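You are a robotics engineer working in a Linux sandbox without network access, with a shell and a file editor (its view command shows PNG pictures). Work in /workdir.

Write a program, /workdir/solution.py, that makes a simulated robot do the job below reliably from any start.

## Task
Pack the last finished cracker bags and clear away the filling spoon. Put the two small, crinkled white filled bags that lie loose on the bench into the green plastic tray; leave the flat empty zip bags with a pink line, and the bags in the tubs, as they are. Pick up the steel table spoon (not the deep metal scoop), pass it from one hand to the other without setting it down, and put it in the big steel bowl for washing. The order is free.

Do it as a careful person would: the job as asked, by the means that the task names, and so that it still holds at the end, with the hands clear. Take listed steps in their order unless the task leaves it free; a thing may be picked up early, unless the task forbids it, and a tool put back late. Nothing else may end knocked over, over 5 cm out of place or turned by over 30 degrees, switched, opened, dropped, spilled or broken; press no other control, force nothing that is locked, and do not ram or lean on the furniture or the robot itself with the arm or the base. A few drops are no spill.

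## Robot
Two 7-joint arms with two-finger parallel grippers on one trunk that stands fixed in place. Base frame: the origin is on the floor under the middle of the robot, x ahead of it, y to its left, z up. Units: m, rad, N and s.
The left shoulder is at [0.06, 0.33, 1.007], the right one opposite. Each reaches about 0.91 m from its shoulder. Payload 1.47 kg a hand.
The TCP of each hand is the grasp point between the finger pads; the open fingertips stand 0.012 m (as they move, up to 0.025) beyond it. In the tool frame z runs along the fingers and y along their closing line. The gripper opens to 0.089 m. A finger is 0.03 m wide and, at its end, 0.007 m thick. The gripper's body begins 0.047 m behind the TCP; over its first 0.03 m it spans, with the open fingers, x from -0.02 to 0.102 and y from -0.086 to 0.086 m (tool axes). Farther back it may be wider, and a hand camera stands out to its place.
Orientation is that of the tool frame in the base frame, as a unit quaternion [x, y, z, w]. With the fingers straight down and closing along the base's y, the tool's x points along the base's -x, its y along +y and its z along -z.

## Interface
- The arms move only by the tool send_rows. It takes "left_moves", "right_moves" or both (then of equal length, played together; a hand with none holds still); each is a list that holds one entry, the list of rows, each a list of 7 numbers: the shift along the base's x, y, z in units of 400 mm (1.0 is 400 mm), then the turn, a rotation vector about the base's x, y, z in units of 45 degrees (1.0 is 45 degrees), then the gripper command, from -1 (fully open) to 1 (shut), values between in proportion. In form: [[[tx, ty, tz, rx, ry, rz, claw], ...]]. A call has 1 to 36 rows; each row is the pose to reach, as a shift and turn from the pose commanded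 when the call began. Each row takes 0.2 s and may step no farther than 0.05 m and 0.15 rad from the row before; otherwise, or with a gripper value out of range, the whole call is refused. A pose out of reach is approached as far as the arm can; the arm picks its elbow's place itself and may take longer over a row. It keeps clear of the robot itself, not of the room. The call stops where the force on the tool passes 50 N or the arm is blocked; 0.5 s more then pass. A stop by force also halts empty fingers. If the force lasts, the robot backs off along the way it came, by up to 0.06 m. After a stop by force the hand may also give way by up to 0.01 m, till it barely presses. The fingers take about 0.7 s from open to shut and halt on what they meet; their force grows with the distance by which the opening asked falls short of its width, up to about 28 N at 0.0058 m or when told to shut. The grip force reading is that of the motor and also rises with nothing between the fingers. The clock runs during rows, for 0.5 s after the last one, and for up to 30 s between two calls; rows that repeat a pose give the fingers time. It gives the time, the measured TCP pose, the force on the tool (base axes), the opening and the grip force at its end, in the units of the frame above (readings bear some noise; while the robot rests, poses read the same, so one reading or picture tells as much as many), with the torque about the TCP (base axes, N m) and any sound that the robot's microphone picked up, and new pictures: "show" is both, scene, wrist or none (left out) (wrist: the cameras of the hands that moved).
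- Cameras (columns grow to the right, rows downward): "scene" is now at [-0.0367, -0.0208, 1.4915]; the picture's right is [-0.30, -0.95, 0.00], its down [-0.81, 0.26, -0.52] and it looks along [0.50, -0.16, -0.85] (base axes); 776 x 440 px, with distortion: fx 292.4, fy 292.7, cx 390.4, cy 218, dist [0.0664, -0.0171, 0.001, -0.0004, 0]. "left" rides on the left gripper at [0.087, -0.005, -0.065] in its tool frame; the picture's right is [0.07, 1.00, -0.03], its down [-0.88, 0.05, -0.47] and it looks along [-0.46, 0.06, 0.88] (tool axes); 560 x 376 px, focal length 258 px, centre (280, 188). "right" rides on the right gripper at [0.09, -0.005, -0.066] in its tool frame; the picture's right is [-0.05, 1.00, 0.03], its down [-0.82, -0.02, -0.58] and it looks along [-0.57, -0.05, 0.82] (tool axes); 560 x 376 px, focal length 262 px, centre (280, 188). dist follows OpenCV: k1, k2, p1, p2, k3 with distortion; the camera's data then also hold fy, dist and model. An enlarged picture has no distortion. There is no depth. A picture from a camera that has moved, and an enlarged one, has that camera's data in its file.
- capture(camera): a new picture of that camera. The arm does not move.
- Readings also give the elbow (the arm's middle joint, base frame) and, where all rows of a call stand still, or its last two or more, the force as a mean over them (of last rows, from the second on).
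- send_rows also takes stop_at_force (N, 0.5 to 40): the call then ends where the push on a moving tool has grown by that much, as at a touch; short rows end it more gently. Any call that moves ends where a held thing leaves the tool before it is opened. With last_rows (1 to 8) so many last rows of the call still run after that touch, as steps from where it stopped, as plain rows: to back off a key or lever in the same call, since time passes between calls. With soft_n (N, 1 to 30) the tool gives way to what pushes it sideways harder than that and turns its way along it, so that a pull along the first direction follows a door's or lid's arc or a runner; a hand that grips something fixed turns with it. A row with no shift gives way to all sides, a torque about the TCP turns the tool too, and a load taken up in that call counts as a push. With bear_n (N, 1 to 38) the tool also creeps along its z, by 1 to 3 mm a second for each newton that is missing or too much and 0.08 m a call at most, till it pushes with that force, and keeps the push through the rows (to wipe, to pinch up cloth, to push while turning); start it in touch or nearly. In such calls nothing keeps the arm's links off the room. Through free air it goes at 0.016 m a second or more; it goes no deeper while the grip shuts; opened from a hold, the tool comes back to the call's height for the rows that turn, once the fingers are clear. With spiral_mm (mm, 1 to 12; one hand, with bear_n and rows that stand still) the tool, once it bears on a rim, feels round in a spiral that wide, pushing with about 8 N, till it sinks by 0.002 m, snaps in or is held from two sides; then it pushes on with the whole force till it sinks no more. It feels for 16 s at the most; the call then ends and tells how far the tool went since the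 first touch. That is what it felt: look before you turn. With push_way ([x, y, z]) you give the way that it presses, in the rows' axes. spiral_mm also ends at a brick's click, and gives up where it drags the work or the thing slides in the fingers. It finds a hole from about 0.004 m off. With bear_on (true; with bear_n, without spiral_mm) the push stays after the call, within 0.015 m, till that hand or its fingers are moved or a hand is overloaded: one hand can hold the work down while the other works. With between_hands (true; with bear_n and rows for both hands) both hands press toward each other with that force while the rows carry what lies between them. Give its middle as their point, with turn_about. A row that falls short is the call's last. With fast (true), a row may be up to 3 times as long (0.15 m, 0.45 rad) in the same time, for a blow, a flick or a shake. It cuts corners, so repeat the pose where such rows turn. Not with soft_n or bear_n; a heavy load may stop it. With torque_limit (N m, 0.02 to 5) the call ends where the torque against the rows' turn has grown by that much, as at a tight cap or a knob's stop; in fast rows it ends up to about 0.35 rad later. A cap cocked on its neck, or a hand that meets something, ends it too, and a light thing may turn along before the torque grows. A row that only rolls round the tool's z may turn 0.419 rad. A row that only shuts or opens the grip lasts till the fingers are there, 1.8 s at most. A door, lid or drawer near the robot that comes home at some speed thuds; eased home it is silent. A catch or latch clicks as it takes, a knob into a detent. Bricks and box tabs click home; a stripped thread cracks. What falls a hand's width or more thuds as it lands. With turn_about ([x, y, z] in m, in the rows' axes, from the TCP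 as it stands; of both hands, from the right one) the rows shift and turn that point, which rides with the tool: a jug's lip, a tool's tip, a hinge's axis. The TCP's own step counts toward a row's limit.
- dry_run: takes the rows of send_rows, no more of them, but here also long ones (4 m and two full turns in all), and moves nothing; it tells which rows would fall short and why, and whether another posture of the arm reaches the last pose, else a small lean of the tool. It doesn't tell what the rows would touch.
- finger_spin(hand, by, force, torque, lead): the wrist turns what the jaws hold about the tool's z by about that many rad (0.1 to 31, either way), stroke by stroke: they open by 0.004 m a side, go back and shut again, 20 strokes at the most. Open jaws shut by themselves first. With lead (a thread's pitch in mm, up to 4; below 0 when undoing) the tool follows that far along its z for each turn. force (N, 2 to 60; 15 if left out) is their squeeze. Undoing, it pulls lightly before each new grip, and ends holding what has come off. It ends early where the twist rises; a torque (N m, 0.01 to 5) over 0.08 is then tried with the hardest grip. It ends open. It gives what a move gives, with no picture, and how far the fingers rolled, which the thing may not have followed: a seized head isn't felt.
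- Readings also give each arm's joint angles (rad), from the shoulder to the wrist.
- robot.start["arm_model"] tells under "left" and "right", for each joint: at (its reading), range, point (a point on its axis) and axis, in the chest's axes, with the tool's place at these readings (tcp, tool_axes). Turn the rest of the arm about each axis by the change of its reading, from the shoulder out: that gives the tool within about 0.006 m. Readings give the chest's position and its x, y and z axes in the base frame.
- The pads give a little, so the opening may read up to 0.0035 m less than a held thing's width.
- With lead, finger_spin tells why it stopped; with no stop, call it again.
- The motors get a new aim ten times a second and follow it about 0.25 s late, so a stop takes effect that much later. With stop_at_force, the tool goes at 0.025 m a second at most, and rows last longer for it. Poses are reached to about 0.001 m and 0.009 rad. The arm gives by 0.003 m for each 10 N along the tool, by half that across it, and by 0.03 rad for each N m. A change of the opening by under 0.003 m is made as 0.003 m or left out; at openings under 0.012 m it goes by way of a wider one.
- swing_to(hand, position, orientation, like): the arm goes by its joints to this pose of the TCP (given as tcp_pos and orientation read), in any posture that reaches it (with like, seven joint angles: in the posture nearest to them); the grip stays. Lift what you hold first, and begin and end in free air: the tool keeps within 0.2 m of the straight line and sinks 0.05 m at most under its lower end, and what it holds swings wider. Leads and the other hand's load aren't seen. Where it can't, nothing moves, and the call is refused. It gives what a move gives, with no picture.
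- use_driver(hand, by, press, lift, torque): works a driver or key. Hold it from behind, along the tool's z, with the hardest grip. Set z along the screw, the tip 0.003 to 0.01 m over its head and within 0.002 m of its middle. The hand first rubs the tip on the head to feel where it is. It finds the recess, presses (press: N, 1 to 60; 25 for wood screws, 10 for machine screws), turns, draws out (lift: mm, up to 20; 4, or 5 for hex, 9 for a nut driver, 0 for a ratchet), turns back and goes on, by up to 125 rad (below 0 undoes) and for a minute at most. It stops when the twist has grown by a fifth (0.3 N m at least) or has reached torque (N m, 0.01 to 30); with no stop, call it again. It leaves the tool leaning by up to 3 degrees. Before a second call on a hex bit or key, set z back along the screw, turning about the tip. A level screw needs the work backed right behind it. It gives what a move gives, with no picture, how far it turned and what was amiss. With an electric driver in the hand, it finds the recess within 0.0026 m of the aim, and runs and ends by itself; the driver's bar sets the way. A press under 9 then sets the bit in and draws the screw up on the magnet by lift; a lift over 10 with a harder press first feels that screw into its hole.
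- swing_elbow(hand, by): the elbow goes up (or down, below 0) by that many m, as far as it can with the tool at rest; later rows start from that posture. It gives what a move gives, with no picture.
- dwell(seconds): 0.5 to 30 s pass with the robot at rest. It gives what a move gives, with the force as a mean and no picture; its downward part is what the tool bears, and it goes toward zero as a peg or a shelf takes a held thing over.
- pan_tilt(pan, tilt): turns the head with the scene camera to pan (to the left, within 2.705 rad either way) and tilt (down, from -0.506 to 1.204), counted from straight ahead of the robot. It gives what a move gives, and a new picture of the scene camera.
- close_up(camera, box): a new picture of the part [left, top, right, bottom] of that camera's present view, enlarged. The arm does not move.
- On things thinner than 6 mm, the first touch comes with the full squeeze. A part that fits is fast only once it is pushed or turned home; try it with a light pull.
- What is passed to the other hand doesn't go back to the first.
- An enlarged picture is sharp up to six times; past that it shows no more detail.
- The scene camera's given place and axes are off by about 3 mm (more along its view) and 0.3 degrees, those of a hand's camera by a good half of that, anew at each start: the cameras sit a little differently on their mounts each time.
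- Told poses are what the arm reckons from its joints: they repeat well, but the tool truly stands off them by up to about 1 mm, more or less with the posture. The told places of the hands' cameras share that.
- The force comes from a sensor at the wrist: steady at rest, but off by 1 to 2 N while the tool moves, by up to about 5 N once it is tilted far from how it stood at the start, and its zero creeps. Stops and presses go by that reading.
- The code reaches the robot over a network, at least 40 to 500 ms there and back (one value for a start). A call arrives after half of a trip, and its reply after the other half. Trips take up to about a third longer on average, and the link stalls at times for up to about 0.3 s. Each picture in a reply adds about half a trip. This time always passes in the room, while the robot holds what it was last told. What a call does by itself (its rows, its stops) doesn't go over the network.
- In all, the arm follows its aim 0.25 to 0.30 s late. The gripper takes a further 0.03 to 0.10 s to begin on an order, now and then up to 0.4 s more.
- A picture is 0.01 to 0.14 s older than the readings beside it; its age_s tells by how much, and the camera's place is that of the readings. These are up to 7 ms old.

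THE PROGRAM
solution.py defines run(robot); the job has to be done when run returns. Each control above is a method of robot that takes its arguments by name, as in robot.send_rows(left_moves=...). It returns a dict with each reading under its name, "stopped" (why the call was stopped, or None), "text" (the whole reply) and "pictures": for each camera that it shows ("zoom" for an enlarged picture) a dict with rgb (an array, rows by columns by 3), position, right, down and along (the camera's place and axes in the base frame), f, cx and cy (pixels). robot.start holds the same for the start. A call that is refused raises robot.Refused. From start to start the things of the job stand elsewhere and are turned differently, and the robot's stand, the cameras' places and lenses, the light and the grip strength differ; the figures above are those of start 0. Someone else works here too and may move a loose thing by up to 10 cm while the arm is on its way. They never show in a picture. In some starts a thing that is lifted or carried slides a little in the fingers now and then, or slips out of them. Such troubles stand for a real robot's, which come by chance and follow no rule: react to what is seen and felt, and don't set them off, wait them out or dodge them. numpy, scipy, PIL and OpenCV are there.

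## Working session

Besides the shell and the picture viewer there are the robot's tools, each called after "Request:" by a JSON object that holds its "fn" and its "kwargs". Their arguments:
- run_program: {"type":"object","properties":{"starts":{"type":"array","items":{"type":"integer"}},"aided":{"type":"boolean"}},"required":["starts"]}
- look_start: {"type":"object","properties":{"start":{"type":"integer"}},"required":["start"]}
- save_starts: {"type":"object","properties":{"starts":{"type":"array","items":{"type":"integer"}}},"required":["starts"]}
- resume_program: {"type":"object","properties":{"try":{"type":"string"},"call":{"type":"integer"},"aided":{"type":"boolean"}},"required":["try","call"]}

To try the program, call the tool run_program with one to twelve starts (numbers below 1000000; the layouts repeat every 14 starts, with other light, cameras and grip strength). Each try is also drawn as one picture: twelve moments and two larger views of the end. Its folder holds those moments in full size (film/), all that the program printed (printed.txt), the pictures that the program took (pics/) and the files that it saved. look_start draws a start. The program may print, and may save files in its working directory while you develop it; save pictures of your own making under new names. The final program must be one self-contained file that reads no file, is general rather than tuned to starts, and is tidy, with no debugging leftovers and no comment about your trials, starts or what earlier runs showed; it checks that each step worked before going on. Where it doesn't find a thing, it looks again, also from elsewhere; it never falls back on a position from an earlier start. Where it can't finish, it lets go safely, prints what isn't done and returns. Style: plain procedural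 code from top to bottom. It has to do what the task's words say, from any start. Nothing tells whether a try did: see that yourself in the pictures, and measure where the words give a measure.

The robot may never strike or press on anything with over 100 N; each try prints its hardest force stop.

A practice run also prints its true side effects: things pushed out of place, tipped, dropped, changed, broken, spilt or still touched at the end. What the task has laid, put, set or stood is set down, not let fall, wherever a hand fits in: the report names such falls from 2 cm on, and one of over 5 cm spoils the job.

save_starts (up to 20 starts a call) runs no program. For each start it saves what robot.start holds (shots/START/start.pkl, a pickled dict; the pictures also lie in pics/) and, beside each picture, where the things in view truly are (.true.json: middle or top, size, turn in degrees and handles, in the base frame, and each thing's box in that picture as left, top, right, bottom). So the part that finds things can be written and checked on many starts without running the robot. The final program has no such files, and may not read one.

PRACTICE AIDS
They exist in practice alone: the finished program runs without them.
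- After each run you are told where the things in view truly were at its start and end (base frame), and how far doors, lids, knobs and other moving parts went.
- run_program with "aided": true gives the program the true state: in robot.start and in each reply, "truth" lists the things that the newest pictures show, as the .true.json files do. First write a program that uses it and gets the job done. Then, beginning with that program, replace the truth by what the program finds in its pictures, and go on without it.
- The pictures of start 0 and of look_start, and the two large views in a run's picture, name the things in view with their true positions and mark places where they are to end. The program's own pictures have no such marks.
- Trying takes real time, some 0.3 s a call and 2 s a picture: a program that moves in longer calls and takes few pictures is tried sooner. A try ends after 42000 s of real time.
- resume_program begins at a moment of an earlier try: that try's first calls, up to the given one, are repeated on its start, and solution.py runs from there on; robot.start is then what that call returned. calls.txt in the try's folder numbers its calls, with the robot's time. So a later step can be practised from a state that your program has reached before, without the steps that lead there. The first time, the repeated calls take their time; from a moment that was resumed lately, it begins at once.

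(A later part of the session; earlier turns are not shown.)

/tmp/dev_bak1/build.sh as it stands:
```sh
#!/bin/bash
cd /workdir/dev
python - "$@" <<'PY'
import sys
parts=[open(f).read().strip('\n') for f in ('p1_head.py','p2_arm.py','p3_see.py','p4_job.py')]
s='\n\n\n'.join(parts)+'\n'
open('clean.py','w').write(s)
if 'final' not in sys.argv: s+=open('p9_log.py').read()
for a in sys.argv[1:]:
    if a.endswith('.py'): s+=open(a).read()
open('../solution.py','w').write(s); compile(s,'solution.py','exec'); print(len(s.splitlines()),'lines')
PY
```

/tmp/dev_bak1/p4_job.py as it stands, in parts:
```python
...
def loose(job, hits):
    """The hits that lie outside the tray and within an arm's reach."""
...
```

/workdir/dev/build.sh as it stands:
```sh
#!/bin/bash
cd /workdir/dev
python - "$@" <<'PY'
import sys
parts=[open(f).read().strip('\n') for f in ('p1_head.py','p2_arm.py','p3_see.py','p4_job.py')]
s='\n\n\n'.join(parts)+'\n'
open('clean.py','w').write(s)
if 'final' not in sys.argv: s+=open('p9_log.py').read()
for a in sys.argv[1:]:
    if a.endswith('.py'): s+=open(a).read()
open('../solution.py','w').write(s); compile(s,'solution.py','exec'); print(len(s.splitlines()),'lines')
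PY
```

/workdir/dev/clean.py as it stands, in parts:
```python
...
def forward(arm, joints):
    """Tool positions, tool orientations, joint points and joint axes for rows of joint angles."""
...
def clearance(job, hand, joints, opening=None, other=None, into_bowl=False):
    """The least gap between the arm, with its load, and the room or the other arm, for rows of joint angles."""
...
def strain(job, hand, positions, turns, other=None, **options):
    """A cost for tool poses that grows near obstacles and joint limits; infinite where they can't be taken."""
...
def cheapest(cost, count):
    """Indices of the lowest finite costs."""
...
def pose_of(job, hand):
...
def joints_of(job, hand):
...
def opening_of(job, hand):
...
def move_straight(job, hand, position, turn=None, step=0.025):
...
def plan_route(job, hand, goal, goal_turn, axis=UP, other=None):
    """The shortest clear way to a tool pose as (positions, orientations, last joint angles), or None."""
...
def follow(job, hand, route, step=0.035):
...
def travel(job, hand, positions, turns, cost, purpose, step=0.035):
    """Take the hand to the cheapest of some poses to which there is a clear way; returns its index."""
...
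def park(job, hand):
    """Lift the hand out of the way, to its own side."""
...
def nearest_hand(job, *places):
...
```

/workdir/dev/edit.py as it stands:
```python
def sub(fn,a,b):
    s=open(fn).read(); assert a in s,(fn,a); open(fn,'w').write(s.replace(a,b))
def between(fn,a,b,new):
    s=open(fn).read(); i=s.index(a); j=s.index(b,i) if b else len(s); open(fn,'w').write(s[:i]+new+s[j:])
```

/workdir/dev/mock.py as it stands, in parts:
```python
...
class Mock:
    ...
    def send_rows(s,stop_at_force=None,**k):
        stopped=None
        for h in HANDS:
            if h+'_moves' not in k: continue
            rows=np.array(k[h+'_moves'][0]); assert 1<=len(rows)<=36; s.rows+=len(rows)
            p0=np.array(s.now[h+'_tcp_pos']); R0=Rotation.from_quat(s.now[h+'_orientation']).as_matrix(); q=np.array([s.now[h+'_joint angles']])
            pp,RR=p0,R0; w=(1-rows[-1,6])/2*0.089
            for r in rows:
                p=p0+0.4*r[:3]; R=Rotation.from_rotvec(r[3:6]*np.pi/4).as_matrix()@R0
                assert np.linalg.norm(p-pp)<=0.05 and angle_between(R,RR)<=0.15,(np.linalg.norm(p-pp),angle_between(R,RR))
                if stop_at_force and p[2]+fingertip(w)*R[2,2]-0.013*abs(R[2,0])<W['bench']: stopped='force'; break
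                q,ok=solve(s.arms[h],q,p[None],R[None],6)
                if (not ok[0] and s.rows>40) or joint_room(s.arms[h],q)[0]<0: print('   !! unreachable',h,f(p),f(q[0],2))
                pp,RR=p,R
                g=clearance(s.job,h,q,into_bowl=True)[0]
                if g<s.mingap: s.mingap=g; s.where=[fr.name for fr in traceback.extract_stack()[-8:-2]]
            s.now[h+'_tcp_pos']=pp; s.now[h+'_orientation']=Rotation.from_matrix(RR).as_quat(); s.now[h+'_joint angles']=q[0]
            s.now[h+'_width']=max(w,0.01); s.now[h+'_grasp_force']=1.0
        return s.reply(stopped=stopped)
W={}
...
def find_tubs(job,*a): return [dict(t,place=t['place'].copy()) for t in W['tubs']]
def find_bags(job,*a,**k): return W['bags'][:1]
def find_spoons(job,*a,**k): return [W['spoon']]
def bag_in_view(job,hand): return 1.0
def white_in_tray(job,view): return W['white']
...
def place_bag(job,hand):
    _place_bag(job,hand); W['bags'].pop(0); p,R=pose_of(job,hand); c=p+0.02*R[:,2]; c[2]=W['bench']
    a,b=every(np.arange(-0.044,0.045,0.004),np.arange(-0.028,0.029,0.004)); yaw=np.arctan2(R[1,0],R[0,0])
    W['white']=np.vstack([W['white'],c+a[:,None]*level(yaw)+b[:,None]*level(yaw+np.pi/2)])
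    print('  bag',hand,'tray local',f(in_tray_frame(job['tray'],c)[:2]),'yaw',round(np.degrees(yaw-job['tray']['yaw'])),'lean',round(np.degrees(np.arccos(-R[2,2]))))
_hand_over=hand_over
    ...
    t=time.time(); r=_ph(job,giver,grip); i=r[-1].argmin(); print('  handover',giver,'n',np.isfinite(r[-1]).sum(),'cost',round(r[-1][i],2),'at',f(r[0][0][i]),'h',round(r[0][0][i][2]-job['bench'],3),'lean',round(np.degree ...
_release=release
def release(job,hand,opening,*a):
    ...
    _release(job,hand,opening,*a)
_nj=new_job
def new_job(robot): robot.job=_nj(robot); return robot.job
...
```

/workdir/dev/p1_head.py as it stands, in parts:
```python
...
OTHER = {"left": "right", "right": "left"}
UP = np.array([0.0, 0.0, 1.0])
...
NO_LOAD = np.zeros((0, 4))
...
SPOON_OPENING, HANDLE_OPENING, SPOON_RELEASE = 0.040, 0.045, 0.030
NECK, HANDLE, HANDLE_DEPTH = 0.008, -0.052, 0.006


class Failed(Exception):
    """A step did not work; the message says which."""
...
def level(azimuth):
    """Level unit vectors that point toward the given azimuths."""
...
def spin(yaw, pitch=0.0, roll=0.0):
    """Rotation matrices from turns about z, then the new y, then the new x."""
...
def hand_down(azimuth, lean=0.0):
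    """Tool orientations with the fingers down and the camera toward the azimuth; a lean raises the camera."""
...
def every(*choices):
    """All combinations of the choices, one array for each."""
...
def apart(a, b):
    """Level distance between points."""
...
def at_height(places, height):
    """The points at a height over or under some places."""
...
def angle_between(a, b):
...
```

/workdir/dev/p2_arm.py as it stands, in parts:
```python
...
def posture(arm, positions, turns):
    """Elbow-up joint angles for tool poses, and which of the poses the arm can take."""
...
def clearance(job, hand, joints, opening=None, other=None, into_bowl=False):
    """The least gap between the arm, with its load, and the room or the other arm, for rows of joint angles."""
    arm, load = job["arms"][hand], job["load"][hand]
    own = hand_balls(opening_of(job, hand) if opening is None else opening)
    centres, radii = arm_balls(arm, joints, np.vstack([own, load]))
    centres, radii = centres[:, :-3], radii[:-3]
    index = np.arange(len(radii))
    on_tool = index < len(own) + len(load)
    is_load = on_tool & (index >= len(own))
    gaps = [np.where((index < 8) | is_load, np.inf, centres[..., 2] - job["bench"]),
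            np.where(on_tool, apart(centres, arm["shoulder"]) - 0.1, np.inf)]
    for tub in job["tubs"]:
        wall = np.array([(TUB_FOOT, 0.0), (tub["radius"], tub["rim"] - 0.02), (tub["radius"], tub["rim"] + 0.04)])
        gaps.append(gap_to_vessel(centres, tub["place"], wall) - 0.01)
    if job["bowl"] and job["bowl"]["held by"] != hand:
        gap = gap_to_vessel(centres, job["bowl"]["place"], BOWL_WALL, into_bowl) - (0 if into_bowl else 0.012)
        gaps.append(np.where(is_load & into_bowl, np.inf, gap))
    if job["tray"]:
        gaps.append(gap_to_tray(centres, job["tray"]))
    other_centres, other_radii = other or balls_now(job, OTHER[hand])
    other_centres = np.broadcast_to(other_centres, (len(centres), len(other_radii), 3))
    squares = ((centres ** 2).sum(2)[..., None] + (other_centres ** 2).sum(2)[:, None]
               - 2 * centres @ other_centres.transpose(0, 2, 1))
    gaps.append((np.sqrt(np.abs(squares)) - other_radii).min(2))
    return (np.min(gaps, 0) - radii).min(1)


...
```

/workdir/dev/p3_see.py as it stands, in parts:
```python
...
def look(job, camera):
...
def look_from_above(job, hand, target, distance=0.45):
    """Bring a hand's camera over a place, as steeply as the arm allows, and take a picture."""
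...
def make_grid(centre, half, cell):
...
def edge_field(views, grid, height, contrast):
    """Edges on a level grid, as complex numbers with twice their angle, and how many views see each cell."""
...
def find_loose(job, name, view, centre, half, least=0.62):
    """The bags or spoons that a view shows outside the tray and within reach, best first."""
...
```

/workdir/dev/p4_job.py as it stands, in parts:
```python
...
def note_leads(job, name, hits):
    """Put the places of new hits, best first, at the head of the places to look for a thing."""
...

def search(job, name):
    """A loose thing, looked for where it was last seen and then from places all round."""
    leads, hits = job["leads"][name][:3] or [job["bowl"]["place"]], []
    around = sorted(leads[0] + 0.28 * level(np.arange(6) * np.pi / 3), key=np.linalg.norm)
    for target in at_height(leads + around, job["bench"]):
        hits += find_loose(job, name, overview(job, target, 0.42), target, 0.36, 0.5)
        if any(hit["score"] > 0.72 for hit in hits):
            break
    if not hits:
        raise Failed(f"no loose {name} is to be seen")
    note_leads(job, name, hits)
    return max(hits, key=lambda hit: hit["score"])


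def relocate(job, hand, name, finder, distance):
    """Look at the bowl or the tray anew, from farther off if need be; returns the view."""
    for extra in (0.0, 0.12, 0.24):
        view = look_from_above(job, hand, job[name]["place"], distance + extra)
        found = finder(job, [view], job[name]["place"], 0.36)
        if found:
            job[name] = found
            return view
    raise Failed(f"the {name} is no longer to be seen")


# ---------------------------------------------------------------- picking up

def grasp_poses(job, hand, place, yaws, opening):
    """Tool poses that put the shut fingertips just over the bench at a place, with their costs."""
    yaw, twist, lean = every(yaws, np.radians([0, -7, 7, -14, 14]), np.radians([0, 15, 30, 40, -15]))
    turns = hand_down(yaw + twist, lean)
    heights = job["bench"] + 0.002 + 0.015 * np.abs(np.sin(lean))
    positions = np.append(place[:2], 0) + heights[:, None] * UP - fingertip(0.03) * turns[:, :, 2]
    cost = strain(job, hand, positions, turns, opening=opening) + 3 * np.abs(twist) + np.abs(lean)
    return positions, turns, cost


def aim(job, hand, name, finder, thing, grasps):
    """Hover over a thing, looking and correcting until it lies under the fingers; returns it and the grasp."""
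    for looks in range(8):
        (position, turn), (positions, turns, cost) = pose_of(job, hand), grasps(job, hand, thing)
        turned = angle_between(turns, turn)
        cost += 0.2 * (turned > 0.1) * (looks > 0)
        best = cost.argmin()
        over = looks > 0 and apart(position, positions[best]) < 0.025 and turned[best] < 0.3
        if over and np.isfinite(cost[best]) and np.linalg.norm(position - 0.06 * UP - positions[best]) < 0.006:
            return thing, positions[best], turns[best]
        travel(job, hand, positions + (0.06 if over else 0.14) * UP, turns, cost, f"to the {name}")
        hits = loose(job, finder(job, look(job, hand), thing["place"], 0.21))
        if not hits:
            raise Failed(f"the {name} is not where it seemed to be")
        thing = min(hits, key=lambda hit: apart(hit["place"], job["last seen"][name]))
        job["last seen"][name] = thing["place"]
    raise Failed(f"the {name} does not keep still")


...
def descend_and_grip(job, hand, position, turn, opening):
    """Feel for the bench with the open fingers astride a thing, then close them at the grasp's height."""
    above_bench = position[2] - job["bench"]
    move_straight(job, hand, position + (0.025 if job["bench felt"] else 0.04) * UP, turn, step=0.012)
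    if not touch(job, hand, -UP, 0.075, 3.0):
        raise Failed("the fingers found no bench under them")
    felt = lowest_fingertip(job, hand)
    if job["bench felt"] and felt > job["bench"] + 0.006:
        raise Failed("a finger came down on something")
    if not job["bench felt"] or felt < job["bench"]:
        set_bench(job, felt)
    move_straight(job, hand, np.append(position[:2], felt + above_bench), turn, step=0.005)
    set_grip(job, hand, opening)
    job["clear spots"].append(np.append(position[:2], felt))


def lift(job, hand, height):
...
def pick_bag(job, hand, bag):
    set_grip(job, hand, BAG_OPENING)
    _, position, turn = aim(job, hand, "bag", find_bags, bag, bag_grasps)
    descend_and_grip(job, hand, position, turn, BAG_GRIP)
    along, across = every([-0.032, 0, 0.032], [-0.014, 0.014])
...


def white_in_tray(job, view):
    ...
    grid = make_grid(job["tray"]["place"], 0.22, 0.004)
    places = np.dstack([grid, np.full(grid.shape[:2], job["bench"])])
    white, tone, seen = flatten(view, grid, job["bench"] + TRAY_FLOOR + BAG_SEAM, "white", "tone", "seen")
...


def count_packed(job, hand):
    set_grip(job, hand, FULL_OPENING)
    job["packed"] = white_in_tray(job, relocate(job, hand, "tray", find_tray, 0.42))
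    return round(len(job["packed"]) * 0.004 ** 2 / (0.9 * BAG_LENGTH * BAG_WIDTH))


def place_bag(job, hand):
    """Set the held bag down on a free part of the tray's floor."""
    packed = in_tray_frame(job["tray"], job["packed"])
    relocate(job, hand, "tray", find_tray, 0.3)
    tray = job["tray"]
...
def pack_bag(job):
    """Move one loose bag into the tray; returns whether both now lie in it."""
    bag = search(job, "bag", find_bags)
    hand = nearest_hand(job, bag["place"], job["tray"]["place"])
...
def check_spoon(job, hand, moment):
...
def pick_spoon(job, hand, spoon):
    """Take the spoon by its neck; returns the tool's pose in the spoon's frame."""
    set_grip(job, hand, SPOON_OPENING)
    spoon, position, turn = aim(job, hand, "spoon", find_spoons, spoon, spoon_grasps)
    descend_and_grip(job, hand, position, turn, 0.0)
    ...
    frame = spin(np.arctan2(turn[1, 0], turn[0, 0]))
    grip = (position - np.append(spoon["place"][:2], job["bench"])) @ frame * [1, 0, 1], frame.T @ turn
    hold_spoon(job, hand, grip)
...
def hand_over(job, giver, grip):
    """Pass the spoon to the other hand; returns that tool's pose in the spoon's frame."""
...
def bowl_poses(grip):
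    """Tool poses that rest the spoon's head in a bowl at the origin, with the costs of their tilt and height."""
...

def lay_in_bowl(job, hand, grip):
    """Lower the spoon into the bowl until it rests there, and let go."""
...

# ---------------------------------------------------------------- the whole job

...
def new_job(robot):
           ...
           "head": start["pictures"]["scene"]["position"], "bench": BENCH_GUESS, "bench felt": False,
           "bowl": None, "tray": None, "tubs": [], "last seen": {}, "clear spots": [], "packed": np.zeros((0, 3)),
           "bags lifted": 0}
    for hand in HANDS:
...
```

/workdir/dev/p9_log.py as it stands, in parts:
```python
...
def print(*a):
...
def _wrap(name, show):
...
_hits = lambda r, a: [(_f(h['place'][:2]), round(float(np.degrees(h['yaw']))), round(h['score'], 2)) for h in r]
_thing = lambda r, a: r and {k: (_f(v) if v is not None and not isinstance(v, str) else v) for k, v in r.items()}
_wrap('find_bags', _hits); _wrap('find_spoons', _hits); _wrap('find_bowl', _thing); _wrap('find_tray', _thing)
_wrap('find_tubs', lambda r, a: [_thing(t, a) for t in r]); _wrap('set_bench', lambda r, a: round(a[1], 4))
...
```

View /tmp/m.png

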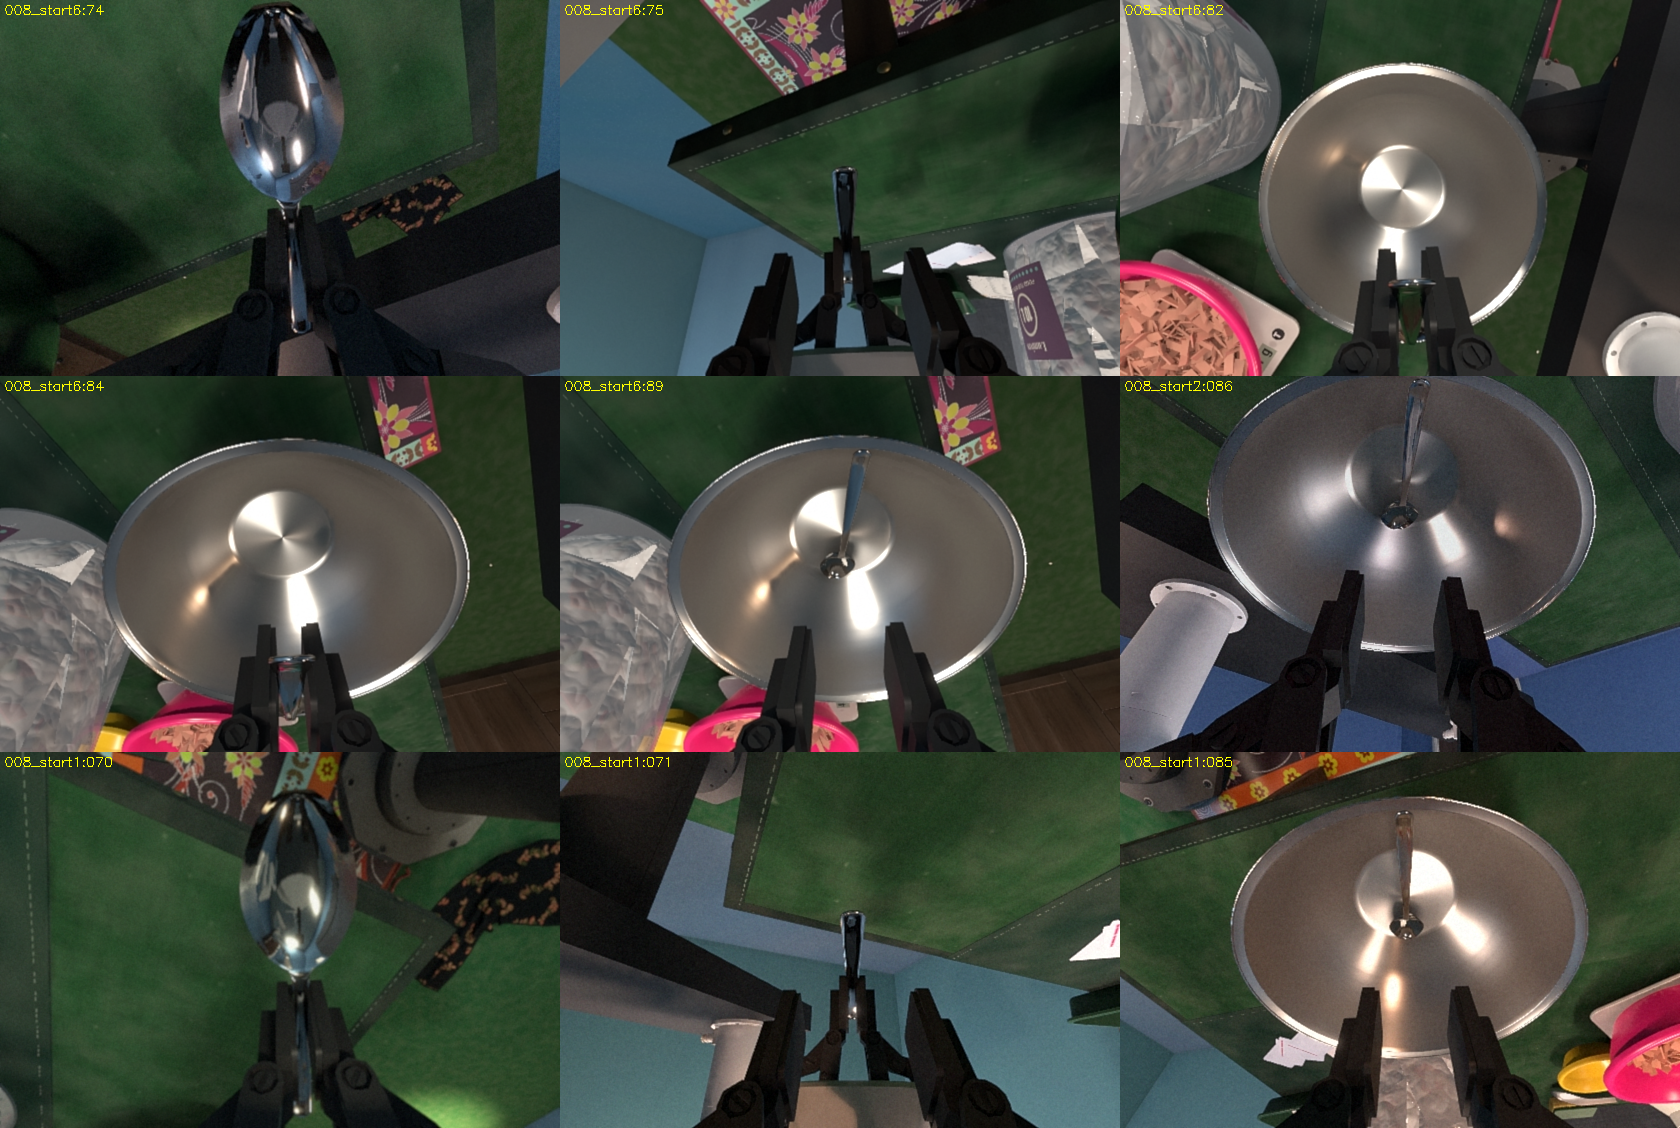

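```bash
cd /workdir/dev && python - <<'EOF'
from edit import *
f='p4_job.py'
sub(f,'def aim(job, hand, name, finder, thing, grasps):','def aim(job, hand, name, thing, grasps):')
sub(f,'''        hits = loose(job, finder(job, look(job, hand), thing["place"], 0.21))
        if not hits:
            raise Failed(f"the {name} is not where it seemed to be")
        thing = min(hits, key=lambda hit: apart(hit["place"], job["last seen"][name]))
        job["last seen"][name] = thing["place"]
''','''        expected = thing["place"]
        hits = find_loose(job, name, look(job, hand), expected, 0.22)
        if not hits:
            put_lead_last(job, name)
            raise Failed(f"the {name} is not where it seemed to be")
        thing = max(hits, key=lambda hit: hit["score"] - 4 * apart(hit["place"], expected))
        note_leads(job, name, [thing])
''')
sub(f,'''def search(job, name):''','''def put_lead_last(job, name):
    job["leads"][name].append(job["leads"][name].pop(0))


def search(job, name):''')
sub(f,'aim(job, hand, "bag", find_bags, bag, bag_grasps)','aim(job, hand, "bag", bag, bag_grasps)')
sub(f,'aim(job, hand, "spoon", find_spoons, spoon, spoon_grasps)','aim(job, hand, "spoon", spoon, spoon_grasps)')
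sub(f,'search(job, "bag", find_bags)','search(job, "bag")')
sub(f,'''    place_bag(job, hand)
    return''','''    place_bag(job, hand)
    put_lead_last(job, "bag")
    return''')
sub(f,'np.dstack([grid, np.full(grid.shape[:2], job["bench"])])','at_height(grid, job["bench"])')
sub(f,'np.append(place[:2], 0) + heights','at_height(place, 0.0) + heights')
sub(f,'np.append(position[:2], felt + above_bench)','at_height(position, felt + above_bench)')
sub(f,'np.append(position[:2], felt)','at_height(position, felt)')
sub(f,'np.append(spoon["place"][:2], job["bench"])','at_height(spoon["place"], job["bench"])')
between(f,'def lay_in_bowl(','# ---------------------------------------------------------------- the whole job','''def new_edges_in_bowl(job, before, after):
    """The area of the bowl's inside where a view shows edges that an earlier one from the same place doesn't."""
    place = job["bowl"]["place"]
    grid = make_grid(place, 0.09, 0.0015)
    (old, seen), (new, _) = (edge_field([view], grid, place[2] + 0.03, 0.06) for view in (before, after))
    gain = np.abs(new) - cv2.dilate(np.abs(old), np.ones((5, 5)))
    return np.count_nonzero((gain * seen > 0.3) & (apart(grid, place) < 0.075)) * 0.0015 ** 2


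def lay_in_bowl(job, hand, grip):
    """Lower the spoon into the bowl until it rests there, and let go."""
    offsets, turns, pose_cost = bowl_poses(grip)
    for _ in range(5):
        place = job["bowl"]["place"]
        cost = pose_cost + strain(job, hand, place + offsets, turns, opening=SPOON_RELEASE, into_bowl=True)
        index = travel(job, hand, place + offsets + 0.15 * UP, turns, cost, "to the bowl", step=0.025)
        before = look(job, hand)
        check_spoon(job, hand, "over the bowl")
        if not job["bowl"]["held by"]:
            relocate(job, hand, "bowl", 0.38, before)
        if apart(job["bowl"]["place"], place) < 0.015:
            break
    else:
        raise Failed("the bowl does not keep still")
    hover = pose_of(job, hand)[0]
    move_straight(job, hand, job["bowl"]["place"] + offsets[index] + 0.03 * UP, step=0.012)
    if not touch(job, hand, -UP, 0.09, 2.5):
        move_straight(job, hand, hover, step=0.012)
        raise Failed("the spoon did not meet the bowl's floor")
    set_grip(job, hand, SPOON_RELEASE)
    job["load"][hand] = NO_LOAD
    move_straight(job, hand, hover, turns[index], step=0.012)
    if new_edges_in_bowl(job, before, look(job, hand)) < 0.0002:
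        raise Failed("the spoon is not to be seen in the bowl")


def rim_grips(azimuths, sides):
    """Tool poses on the rim of a bowl at the origin, the fingers along its wall and the camera to one side."""
    return at_height(RIM_GRIP[0] * level(azimuths), RIM_GRIP[1]), spin(azimuths, RIM_LEAN) @ hand_down(sides * np.pi / 2)


def pick_bowl(job, hand):
    """Grip the bowl's rim on the side of the hand's shoulder."""
    set_grip(job, hand, RIM_OPENING)
    relocate(job, hand, "bowl", 0.38)
    toward = job["arms"][hand]["shoulder"] - job["bowl"]["place"]
    swings, sides = every(np.radians(np.arange(-45, 46, 15)), [-1, 1])
    offsets, turns = rim_grips(np.arctan2(toward[1], toward[0]) + swings, sides)
    positions = job["bowl"]["place"] + offsets
    cost = strain({**job, "bowl": None}, hand, positions, turns) + 0.3 * np.abs(swings)
    index = travel(job, hand, positions - 0.08 * turns[:, :, 2], turns, cost, "to the bowl's rim")
    if touch(job, hand, turns[index, :, 2], 0.08, 4.0):
        raise Failed("a finger came down on the bowl's rim")
    set_grip(job, hand, 0.0)
    job["bowl"]["held by"] = hand


def plan_bowl_trip(job, hand):
    """For the gripped bowl: a position clear of the tubs, and a route from there into the other hand's reach."""
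    arm, home, (position, turn) = job["arms"][hand], job["bowl"]["place"], pose_of(job, hand)
    ring = at_height(np.vstack([0.1 * level(np.arange(12) * np.pi / 6), 0.05 * level(np.arange(6) * np.pi / 3)]),
                     np.repeat([0.1, 0.035], [12, 6]))
    return None


def clear_spoon(job):
    """Pick the spoon up, pass it to the hand nearer the bowl and lay it in."""
    return True


''')
between(f,'def plan_bowl_trip(','# ---------------------------------------------------------------- the whole job','''def plan_bowl_trip(job, hand):
    """A route that brings the lifted bowl into the other hand's reach, and where the bowl then is."""
    place, (position, turn) = job["bowl"]["place"], pose_of(job, hand)
    radii, azimuths = every([0.045, 0.1], np.radians(np.arange(0, 360, 30)))
    wall = place + at_height(radii[:, None] * level(azimuths), radii) - position
    loaded = {**job, "load": {**job["load"], hand: np.insert(wall @ turn, 3, 0.04, axis=1)}}
    reach, bearing, yaw = every([0.66, 0.70], np.radians(np.arange(-70, 71, 4)), np.radians(np.arange(-120, 121, 15)))
    places = at_height(job["arms"][OTHER[hand]]["shoulder"] + reach[:, None] * level(bearing), place[2])
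    positions, turns = places + spin(yaw) @ (position - place), spin(yaw) @ turn
    in_the_way = reach - apart(positions, job["arms"][OTHER[hand]]["shoulder"])
    cost = strain(loaded, hand, positions, turns) + apart(places, place) + 0.1 * np.abs(yaw) + 2 * in_the_way
    for index in cheapest(cost, 12):
        route = plan_route(loaded, hand, positions[index], turns[index])
        if route:
            return route, places[index]
    raise Failed("there is no clear way to bring the bowl to the spoon")


def bring_bowl_and_lay_in(job, holder, grip):
    """Hold the bowl out to the hand with the spoon, which can't reach it, and put the bowl back afterwards."""
    hand = OTHER[holder]
    park(job, hand)
    pick_bowl(job, holder)
    home, (position, turn) = job["bowl"]["place"], pose_of(job, holder)
    away = min([home - tub["place"] for tub in job["tubs"]] or [position - home], key=np.linalg.norm)
    shift = at_height(0.07 * away / apart(away, 0 * away), 0.1)
    way_back = None
    try:
        lift(job, holder, 0.03)
        move_straight(job, holder, position + shift, turn, step=0.012)
        if opening_of(job, holder) < 0.002:
            raise Failed("the bowl did not come up with the fingers")
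        job["bowl"]["place"] = home + shift
        route, job["bowl"]["place"] = plan_bowl_trip(job, holder)
        way_back = route[0][::-1], route[1][::-1]
        follow(job, holder, route, step=0.014)
        lay_in_bowl(job, hand, grip)
    finally:
        park(job, hand)
        if way_back:
            first = np.linalg.norm(way_back[0] - pose_of(job, holder)[0], axis=1).argmin()
            follow(job, holder, [poses[first:] for poses in way_back], step=0.014)
        move_straight(job, holder, position + 0.03 * UP, turn, step=0.012)
        touch(job, holder, -UP, 0.032, 8.0)
        set_grip(job, holder, RIM_OPENING)
        move_straight(job, holder, position - 0.08 * turn[:, 2], step=0.012)
        job["bowl"] = {"place": home, "held by": None}


def clear_spoon(job):
    """Pick the spoon up, pass it on, if possible to the hand nearer the bowl, and lay it in."""
    spoon = search(job, "spoon")
    giver = OTHER[nearest_hand(job, job["bowl"]["place"])]
    if apart(spoon["place"], job["arms"][giver]["shoulder"]) > 0.75:
        giver = OTHER[giver]
    taker = OTHER[giver]
    park(job, taker)
    grip = hand_over(job, giver, pick_spoon(job, giver, spoon))
    park(job, giver)
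    if apart(job["bowl"]["place"], job["arms"][taker]["shoulder"]) < 0.82:
        lay_in_bowl(job, taker, grip)
    else:
        bring_bowl_and_lay_in(job, giver, grip)
    return True


''')
between(f,'def relocate(','# ---------------------------------------------------------------- picking up','''def relocate(job, hand, name, distance, view=None):
    """Find the bowl or the tray anew, in a given view or else from above; returns the view that showed it."""
    finder = {"bowl": find_bowl, "tray": find_tray}[name]
    for extra in (0.0, 0.08, 0.2):
        view = view or look_from_above(job, hand, job[name]["place"], distance + extra)
        found = finder(job, [view], job[name]["place"], 0.36)
        if found:
            job[name] = found
            return view
        view = None
    raise Failed(f"the {name} is no longer to be seen")


''')
sub(f,'relocate(job, hand, "tray", find_tray, 0.42)','relocate(job, hand, "tray", 0.42)')
sub(f,'relocate(job, hand, "tray", find_tray, 0.3)','relocate(job, hand, "tray", 0.3)')
sub(f,'"last seen": {}, "clear spots": [], "packed": np.zeros((0, 3)),\n           "bags lifted": 0}','"leads": {"bag": [], "spoon": []}, "clear spots": [],\n           "packed": np.zeros((0, 3)), "bags lifted": 0}')
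sub('p1_head.py','''NECK, HANDLE, HANDLE_DEPTH = 0.008, -0.052, 0.006
''','''NECK, HANDLE, HANDLE_DEPTH = 0.008, -0.052, 0.006
RIM_OPENING, RIM_GRIP, RIM_LEAN = 0.050, (0.121, 0.108), np.radians(27)
''')
f='p9_log.py'
sub(f,"_wrap('find_bags', _hits); _wrap('find_spoons', _hits);","_wrap('find_loose', lambda r, a: (a[1], _hits(r, a))); _wrap('new_edges_in_bowl', lambda r, a: round(r, 5));")
f='mock.py'
sub(f,'''def find_bags(job,*a,**k): return W['bags'][:1]
def find_spoons(job,*a,**k): return [W['spoon']]
''','''def find_loose(job,name,*a,**k): return W['bags'][:1] if name=='bag' else [W['spoon']]
def new_edges_in_bowl(*a): return 1
_pbt=plan_bowl_trip
def plan_bowl_trip(job,hand):
    r=_pbt(job,hand); print('  trip to',f(r[1]),'tcp',f(r[0][0][[0,120,400,680,-1]]),'turn',round(np.degrees(angle_between(r[0][1][0],r[0][1][-1]))),'q',f(r[0][2],2)); return r
_touch=touch
def touch(job,hand,way,distance,force):
    if distance==0.09: _touch(job,hand,way,0.03,force); return True
    return _touch(job,hand,way,distance,force)
''')
between(f,'_release=release','_nj=new_job','''_set_grip=set_grip
def set_grip(job,hand,opening):
    if opening==SPOON_RELEASE:
        p,R=pose_of(job,hand); B=p+job['load'][hand][:,:3]@R.T-job['bowl']['place']
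        print('  bowl',hand,'tool z',f(R[:,2],2),'spoon centre h',f(B[:,2].mean()),'ends',f(B[0]),f(B[-1]),'gap',f(clearance(job,hand,joints_of(job,hand)[None],opening=opening,into_bowl=True)))
    _set_grip(job,hand,opening)
''')
sub(f,"np.arccos(-R[2,2])","np.arccos(min(1,-R[2,2]))")
sub(f,"if (not ok[0] and s.rows>40) or","if np.linalg.norm(forward(s.arms[h],q)[0][0]-p)>0.004 or")
EOF
./build.sh; export OMP_NUM_THREADS=1 OPENBLAS_NUM_THREADS=1; (python mock.py 10 > /tmp/a.txt 2>&1 &  python mock.py 11 > /tmp/b.txt 2>&1; wait); cat /tmp/a.txt /tmp/b.txt
```

```text
1273 lines
start 10
   !! unreachable left [0.228, 0.648, 1.097] [-3.06, 0.68, 2.34, 2.03, -0.46, 1.62, 2.58]
   !! unreachable left [0.228, 0.648, 1.063] [-3.07, 0.7, 2.32, 2.13, -0.49, 1.54, 2.59]
   !! unreachable left [0.228, 0.648, 1.03] [-3.08, 0.71, 2.28, 2.22, -0.52, 1.45, 2.6]
   !! unreachable left [0.228, 0.648, 0.996] [-3.08, 0.72, 2.24, 2.31, -0.56, 1.36, 2.61]
   !! unreachable left [0.228, 0.648, 0.963] [-3.08, 0.7, 2.18, 2.38, -0.59, 1.27, 2.62]
   !! unreachable left [0.228, 0.648, 0.929] [-3.07, 0.68, 2.11, 2.45, -0.62, 1.17, 2.63]
  bag left tray local [-0.0, -0.048] yaw 180 lean 0
  bag left tray local [0.0, 0.048] yaw 180 lean 0
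  handover left n 880 cost 3.03 at [0.389, 0.402, 0.828] h 0.099 lean 32 giver z [0.0, -0.0, -1.0] taker z [0.34, 0.41, -0.85] 0.3s
  trip to [0.345, 0.31, 0.829] tcp [[0.339, 0.934, 0.937], [0.32, 0.893, 1.12], [0.143, 0.653, 1.12], [0.285, 0.415, 1.118], [0.285, 0.415, 0.937]] turn 120 q [-2.58, 1.7, 2.1, 2.76, -0.78, 1.56, 0.78]
  bowl right tool z [-0.09, 0.15, -0.98] spoon centre h 0.063 ends [0.049, -0.084, 0.089] [-0.033, 0.057, 0.033] gap [0.021]
  rows 905 min gap -0.022 ['run', 'keep_trying', 'clear_spoon', 'hand_over', 'set_grip', 'set_grip'] 6.6s
start 11
  bag left tray local [0.0, -0.048] yaw 0 lean 0
  bag left tray local [-0.0, 0.048] yaw 0 lean 0
  handover left n 1835 cost 2.0 at [0.417, 0.382, 0.83] h 0.099 lean 32 giver z [0.0, -0.0, -1.0] taker z [0.34, 0.41, -0.85] 0.6s
Trying again: the right hand has no clear way to the spoon.
  handover left n 1835 cost 2.0 at [0.417, 0.382, 0.83] h 0.099 lean 32 giver z [0.0, -0.0, -1.0] taker z [0.34, 0.41, -0.85] 0.6s
Trying again: the right hand has no clear way to the spoon.
  handover left n 1835 cost 2.0 at [0.417, 0.382, 0.83] h 0.099 lean 32 giver z [0.0, -0.0, -1.0] taker z [0.34, 0.41, -0.85] 0.6s
Trying again: the right hand has no clear way to the spoon.
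Not done: the spoon is not in the bowl.
  rows 693 min gap 0.007 ['place_bag', 'release', 'lift', 'move_straight', 'slide', 'play'] 7.4s
```

```bash
cd /workdir/dev && python - <<'EOF'
from edit import *
f='p2_arm.py'
sub(f,'''    on_tool = index < len(own) + len(load)
    is_load = on_tool & (index >= len(own))
''','''    is_load = (index >= len(own)) & (index < len(own) + len(load))
    up_to_wrist = index < len(own) + len(load) + 3
''')
sub(f,'np.where(on_tool, apart','np.where(up_to_wrist, apart')
f='mock.py'
sub(f,'_nj=new_job','''_travel=travel
def travel(job,hand,positions,turns,cost,purpose,**k):
    try: i=_travel(job,hand,positions,turns,cost,purpose,**k)
    except Failed:
        i=np.argmin(cost); q,ok=posture(job['arms'][hand],positions[i][None],turns[i][None]); print('   FAIL',purpose,np.isfinite(cost).sum(),f(positions[i]),ok,f(q,2),f(clearance(job,hand,q)),'now',f(joints_of(job,hand),2),f(clearance(job,hand,joints_of(job,hand)[None]))); raise
    if V: print('     ',hand,purpose,f(positions[i]),'z',f(turns[i][:,2],1),'q',f(joints_of(job,hand),1),'rank',int((np.asarray(cost)<cost[i]).sum()),'gap',f(clearance(job,hand,joints_of(job,hand)[None])))
    return i
V='-v' in sys.argv
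if V: sys.argv.remove('-v')
_nj=new_job''')
EOF
./build.sh; export OMP_NUM_THREADS=1 OPENBLAS_NUM_THREADS=1; (python mock.py -v 10 > /tmp/a.txt 2>&1 &  python mock.py 11 > /tmp/b.txt 2>&1; wait); head -50 /tmp/a.txt; head -8 /tmp/b.txt
```

```text
1273 lines
start 10
      right to its resting place [0.355, -0.536, 1.127] z [-0.0, -0.0, -1.0] q [-0.2, -0.4, -0.3, 2.0, -0.1, 1.6, 0.0] rank 0 gap [0.12]
      left to a viewpoint [0.59, 0.381, 1.074] z [0.1, 0.5, -0.9] q [-1.0, 0.3, 1.3, 1.6, -0.8, 1.5, 1.8] rank 0 gap [0.123]
      left to a viewpoint [0.45, 0.987, 1.074] z [0.1, 0.5, -0.9] q [-1.4, 0.9, 1.0, 0.8, -1.1, 1.3, 0.7] rank 0 gap [0.099]
      left to a viewpoint [0.233, 0.655, 1.045] z [-0.2, 0.4, -0.9] q [-3.0, 0.7, 2.5, 2.4, -0.9, 1.5, 1.8] rank 0 gap [0.09]
      left to the bag [0.228, 0.648, 0.896] z [-0.0, 0.0, -1.0] q [-2.1, -0.5, 1.0, 2.5, 0.5, 1.0, 1.7] rank 0 gap [0.126]
      left to the bag [0.228, 0.648, 0.816] z [-0.0, 0.0, -1.0] q [-2.3, -0.3, 1.3, 2.6, 0.4, 0.6, 1.8] rank 0 gap [0.099]
   !! unreachable left [0.228, 0.648, 0.758] [-3.08, -0.24, 2.08, 2.63, 0.51, 0.44, 1.74]
   !! unreachable left [0.228, 0.648, 0.755] [-3.1, -0.26, 2.1, 2.63, 0.54, 0.44, 1.72]
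   !! unreachable left [0.228, 0.648, 0.753] [-3.12, -0.27, 2.13, 2.62, 0.56, 0.43, 1.7]
   !! unreachable left [0.228, 0.648, 0.75] [-3.14, -0.28, 2.15, 2.62, 0.58, 0.43, 1.68]
   !! unreachable left [0.228, 0.648, 0.747] [-3.16, -0.29, 2.18, 2.62, 0.61, 0.42, 1.67]
   !! unreachable left [0.228, 0.648, 0.744] [-3.18, -0.3, 2.2, 2.62, 0.63, 0.42, 1.65]
   !! unreachable left [0.228, 0.648, 0.748] [-3.15, -0.28, 2.16, 2.62, 0.59, 0.43, 1.68]
   !! unreachable left [0.228, 0.648, 0.752] [-3.12, -0.27, 2.13, 2.62, 0.56, 0.43, 1.7]
   !! unreachable left [0.228, 0.648, 0.757] [-3.09, -0.25, 2.09, 2.63, 0.53, 0.44, 1.73]
   !! unreachable left [0.228, 0.648, 0.757] [-3.09, -0.25, 2.09, 2.63, 0.53, 0.44, 1.73]
   !! unreachable left [0.228, 0.648, 0.757] [-3.09, -0.25, 2.09, 2.63, 0.53, 0.44, 1.73]
      left to a viewpoint [0.582, 0.365, 0.926] z [0.3, 0.4, -0.9] q [-1.7, -0.6, 1.7, 2.2, 0.2, 0.6, 1.0] rank 0 gap [0.122]
      left to the tray [0.55, 0.34, 0.847] z [0.0, 0.0, -1.0] q [-2.0, -0.7, 1.8, 2.1, 0.8, 1.0, 1.9] rank 0 gap [0.059]
  bag left tray local [-0.0, -0.048] yaw 180 lean 0
      left to a viewpoint [0.59, 0.375, 1.045] z [0.3, 0.4, -0.9] q [-1.6, -0.5, 1.4, 2.0, 0.1, 0.9, 0.9] rank 0 gap [0.133]
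      left to a viewpoint [0.235, 0.653, 1.045] z [-0.1, 0.5, -0.9] q [-1.5, -0.8, 0.5, 2.6, 0.0, 0.9, 0.7] rank 0 gap [0.047]
      left to the bag [0.368, 0.693, 0.897] z [0.0, 0.0, -1.0] q [-1.8, 0.2, 1.0, 2.1, -0.2, 0.9, 2.1] rank 0 gap [0.051]
      left to the bag [0.368, 0.693, 0.817] z [0.0, 0.0, -1.0] q [-1.7, 0.4, 0.9, 2.2, -0.4, 0.7, 2.3] rank 0 gap [0.051]
      left to a viewpoint [0.589, 0.368, 0.925] z [-0.1, 0.5, -0.9] q [-0.7, 0.6, 1.0, 1.7, -0.9, 1.5, 2.3] rank 0 gap [0.126]
      left to the tray [0.612, 0.412, 0.847] z [0.0, 0.0, -1.0] q [-1.0, 0.7, 1.0, 1.8, -0.7, 1.1, 2.7] rank 0 gap [0.059]
  bag left tray local [0.0, 0.048] yaw 180 lean 0
      left to a viewpoint [0.589, 0.378, 1.045] z [0.1, 0.5, -0.9] q [-1.0, 0.4, 1.3, 1.7, -0.9, 1.5, 1.9] rank 0 gap [0.119]
      left to a viewpoint [0.177, 0.839, 1.045] z [-0.5, 0.2, -0.9] q [-2.2, 0.5, 1.4, 1.7, -1.0, 1.7, 2.1] rank 0 gap [0.212]
      left to the spoon [0.183, 0.836, 0.897] z [0.0, -0.0, -1.0] q [-2.5, 1.1, 1.6, 1.9, -1.1, 1.5, 0.2] rank 0 gap [0.111]
      left to the spoon [0.183, 0.836, 0.817] z [0.0, -0.0, -1.0] q [-2.5, 1.2, 1.5, 1.9, -1.3, 1.4, 0.2] rank 0 gap [0.062]
  handover left n 880 cost 3.03 at [0.389, 0.402, 0.828] h 0.099 lean 32 giver z [0.0, -0.0, -1.0] taker z [0.34, 0.41, -0.85] 0.3s
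      left to the meeting place [0.389, 0.402, 0.828] z [0.0, -0.0, -1.0] q [-2.0, 1.0, 1.8, 2.6, -1.1, 1.2, 1.5] rank 0 gap [0.021]
      right to the spoon [0.324, 0.325, 0.869] z [0.3, 0.4, -0.8] q [1.1, 0.6, 0.1, 1.7, -0.6, 0.4, -2.3] rank 0 gap [0.043]
      left to its resting place [0.355, 0.537, 1.127] z [0.0, -0.0, -1.0] q [-2.2, 0.9, 2.3, 1.9, -0.7, 1.9, 1.2] rank 0 gap [0.104]
      right to its resting place [0.355, -0.536, 1.127] z [-0.0, -0.0, -1.0] q [-0.2, -0.4, -0.3, 2.0, -0.1, 1.6, 0.0] rank 0 gap [0.12]
      left to a viewpoint [0.449, 0.983, 1.005] z [-0.1, 0.5, -0.9] q [-1.4, 1.1, 1.3, 0.8, -1.5, 1.5, 1.2] rank 0 gap [0.067]
      left to the bowl's rim [0.362, 0.846, 0.908] z [0.2, 0.4, -0.9] q [-2.3, 1.0, 1.5, 2.0, -1.4, 1.0, 2.4] rank 0 gap [0.037]
  trip to [0.389, 0.288, 0.829] tcp [[0.339, 0.934, 0.937], [0.32, 0.893, 1.12], [0.165, 0.643, 1.12], [0.329, 0.393, 1.118], [0.329, 0.393, 0.937]] turn 120 q [-2.45, 1.51, 2.07, 2.73, -0.78, 1.35, 0.83]
      right to the bowl [0.33, 0.267, 1.064] z [0.2, 0.1, -1.0] q [1.0, 0.6, 0.4, 1.0, -0.4, 1.5, -2.2] rank 2 gap [0.038]
  bowl right tool z [0.16, 0.06, -0.98] spoon centre h 0.063 ends [-0.091, -0.033, 0.089] [0.062, 0.023, 0.033] gap [0.021]
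      right to its resting place [0.355, -0.536, 1.127] z [-0.0, -0.0, -1.0] q [-0.2, -0.4, -0.3, 2.0, -0.1, 1.6, 0.0] rank 0 gap [0.12]
      left to its resting place [0.355, 0.537, 1.127] z [0.0, -0.0, -1.0] q [-2.2, 0.9, 2.3, 1.9, -0.7, 1.9, 1.1] rank 0 gap [0.141]
  rows 912 min gap -0.022 ['run', 'keep_trying', 'clear_spoon', 'hand_over', 'set_grip', 'set_grip'] 6.8s
start 11
  bag left tray local [0.0, -0.048] yaw 0 lean 0
  bag left tray local [-0.0, 0.048] yaw 0 lean 0
  handover left n 1835 cost 1.98 at [0.417, 0.382, 0.83] h 0.099 lean 32 giver z [0.0, -0.0, -1.0] taker z [0.34, 0.41, -0.85] 0.5s
   FAIL to the spoon 1 [0.352, 0.305, 0.87] [ True] [[1.27, 0.59, -0.14, 1.73, -0.29, 0.3, -2.59]] [-0.04] now [-0.18, -0.4, -0.33, 1.95, -0.13, 1.57, 0.04] [0.12]
Trying again: the right hand has no clear way to the spoon.
  handover left n 1835 cost 1.98 at [0.417, 0.382, 0.83] h 0.099 lean 32 giver z [0.0, -0.0, -1.0] taker z [0.34, 0.41, -0.85] 0.5s
   FAIL to the spoon 1 [0.352, 0.305, 0.87] [ True] [[1.27, 0.59, -0.14, 1.73, -0.29, 0.3, -2.59]] [-0.042] now [-0.18, -0.4, -0.33, 1.95, -0.13, 1.57, 0.04] [0.12]
```

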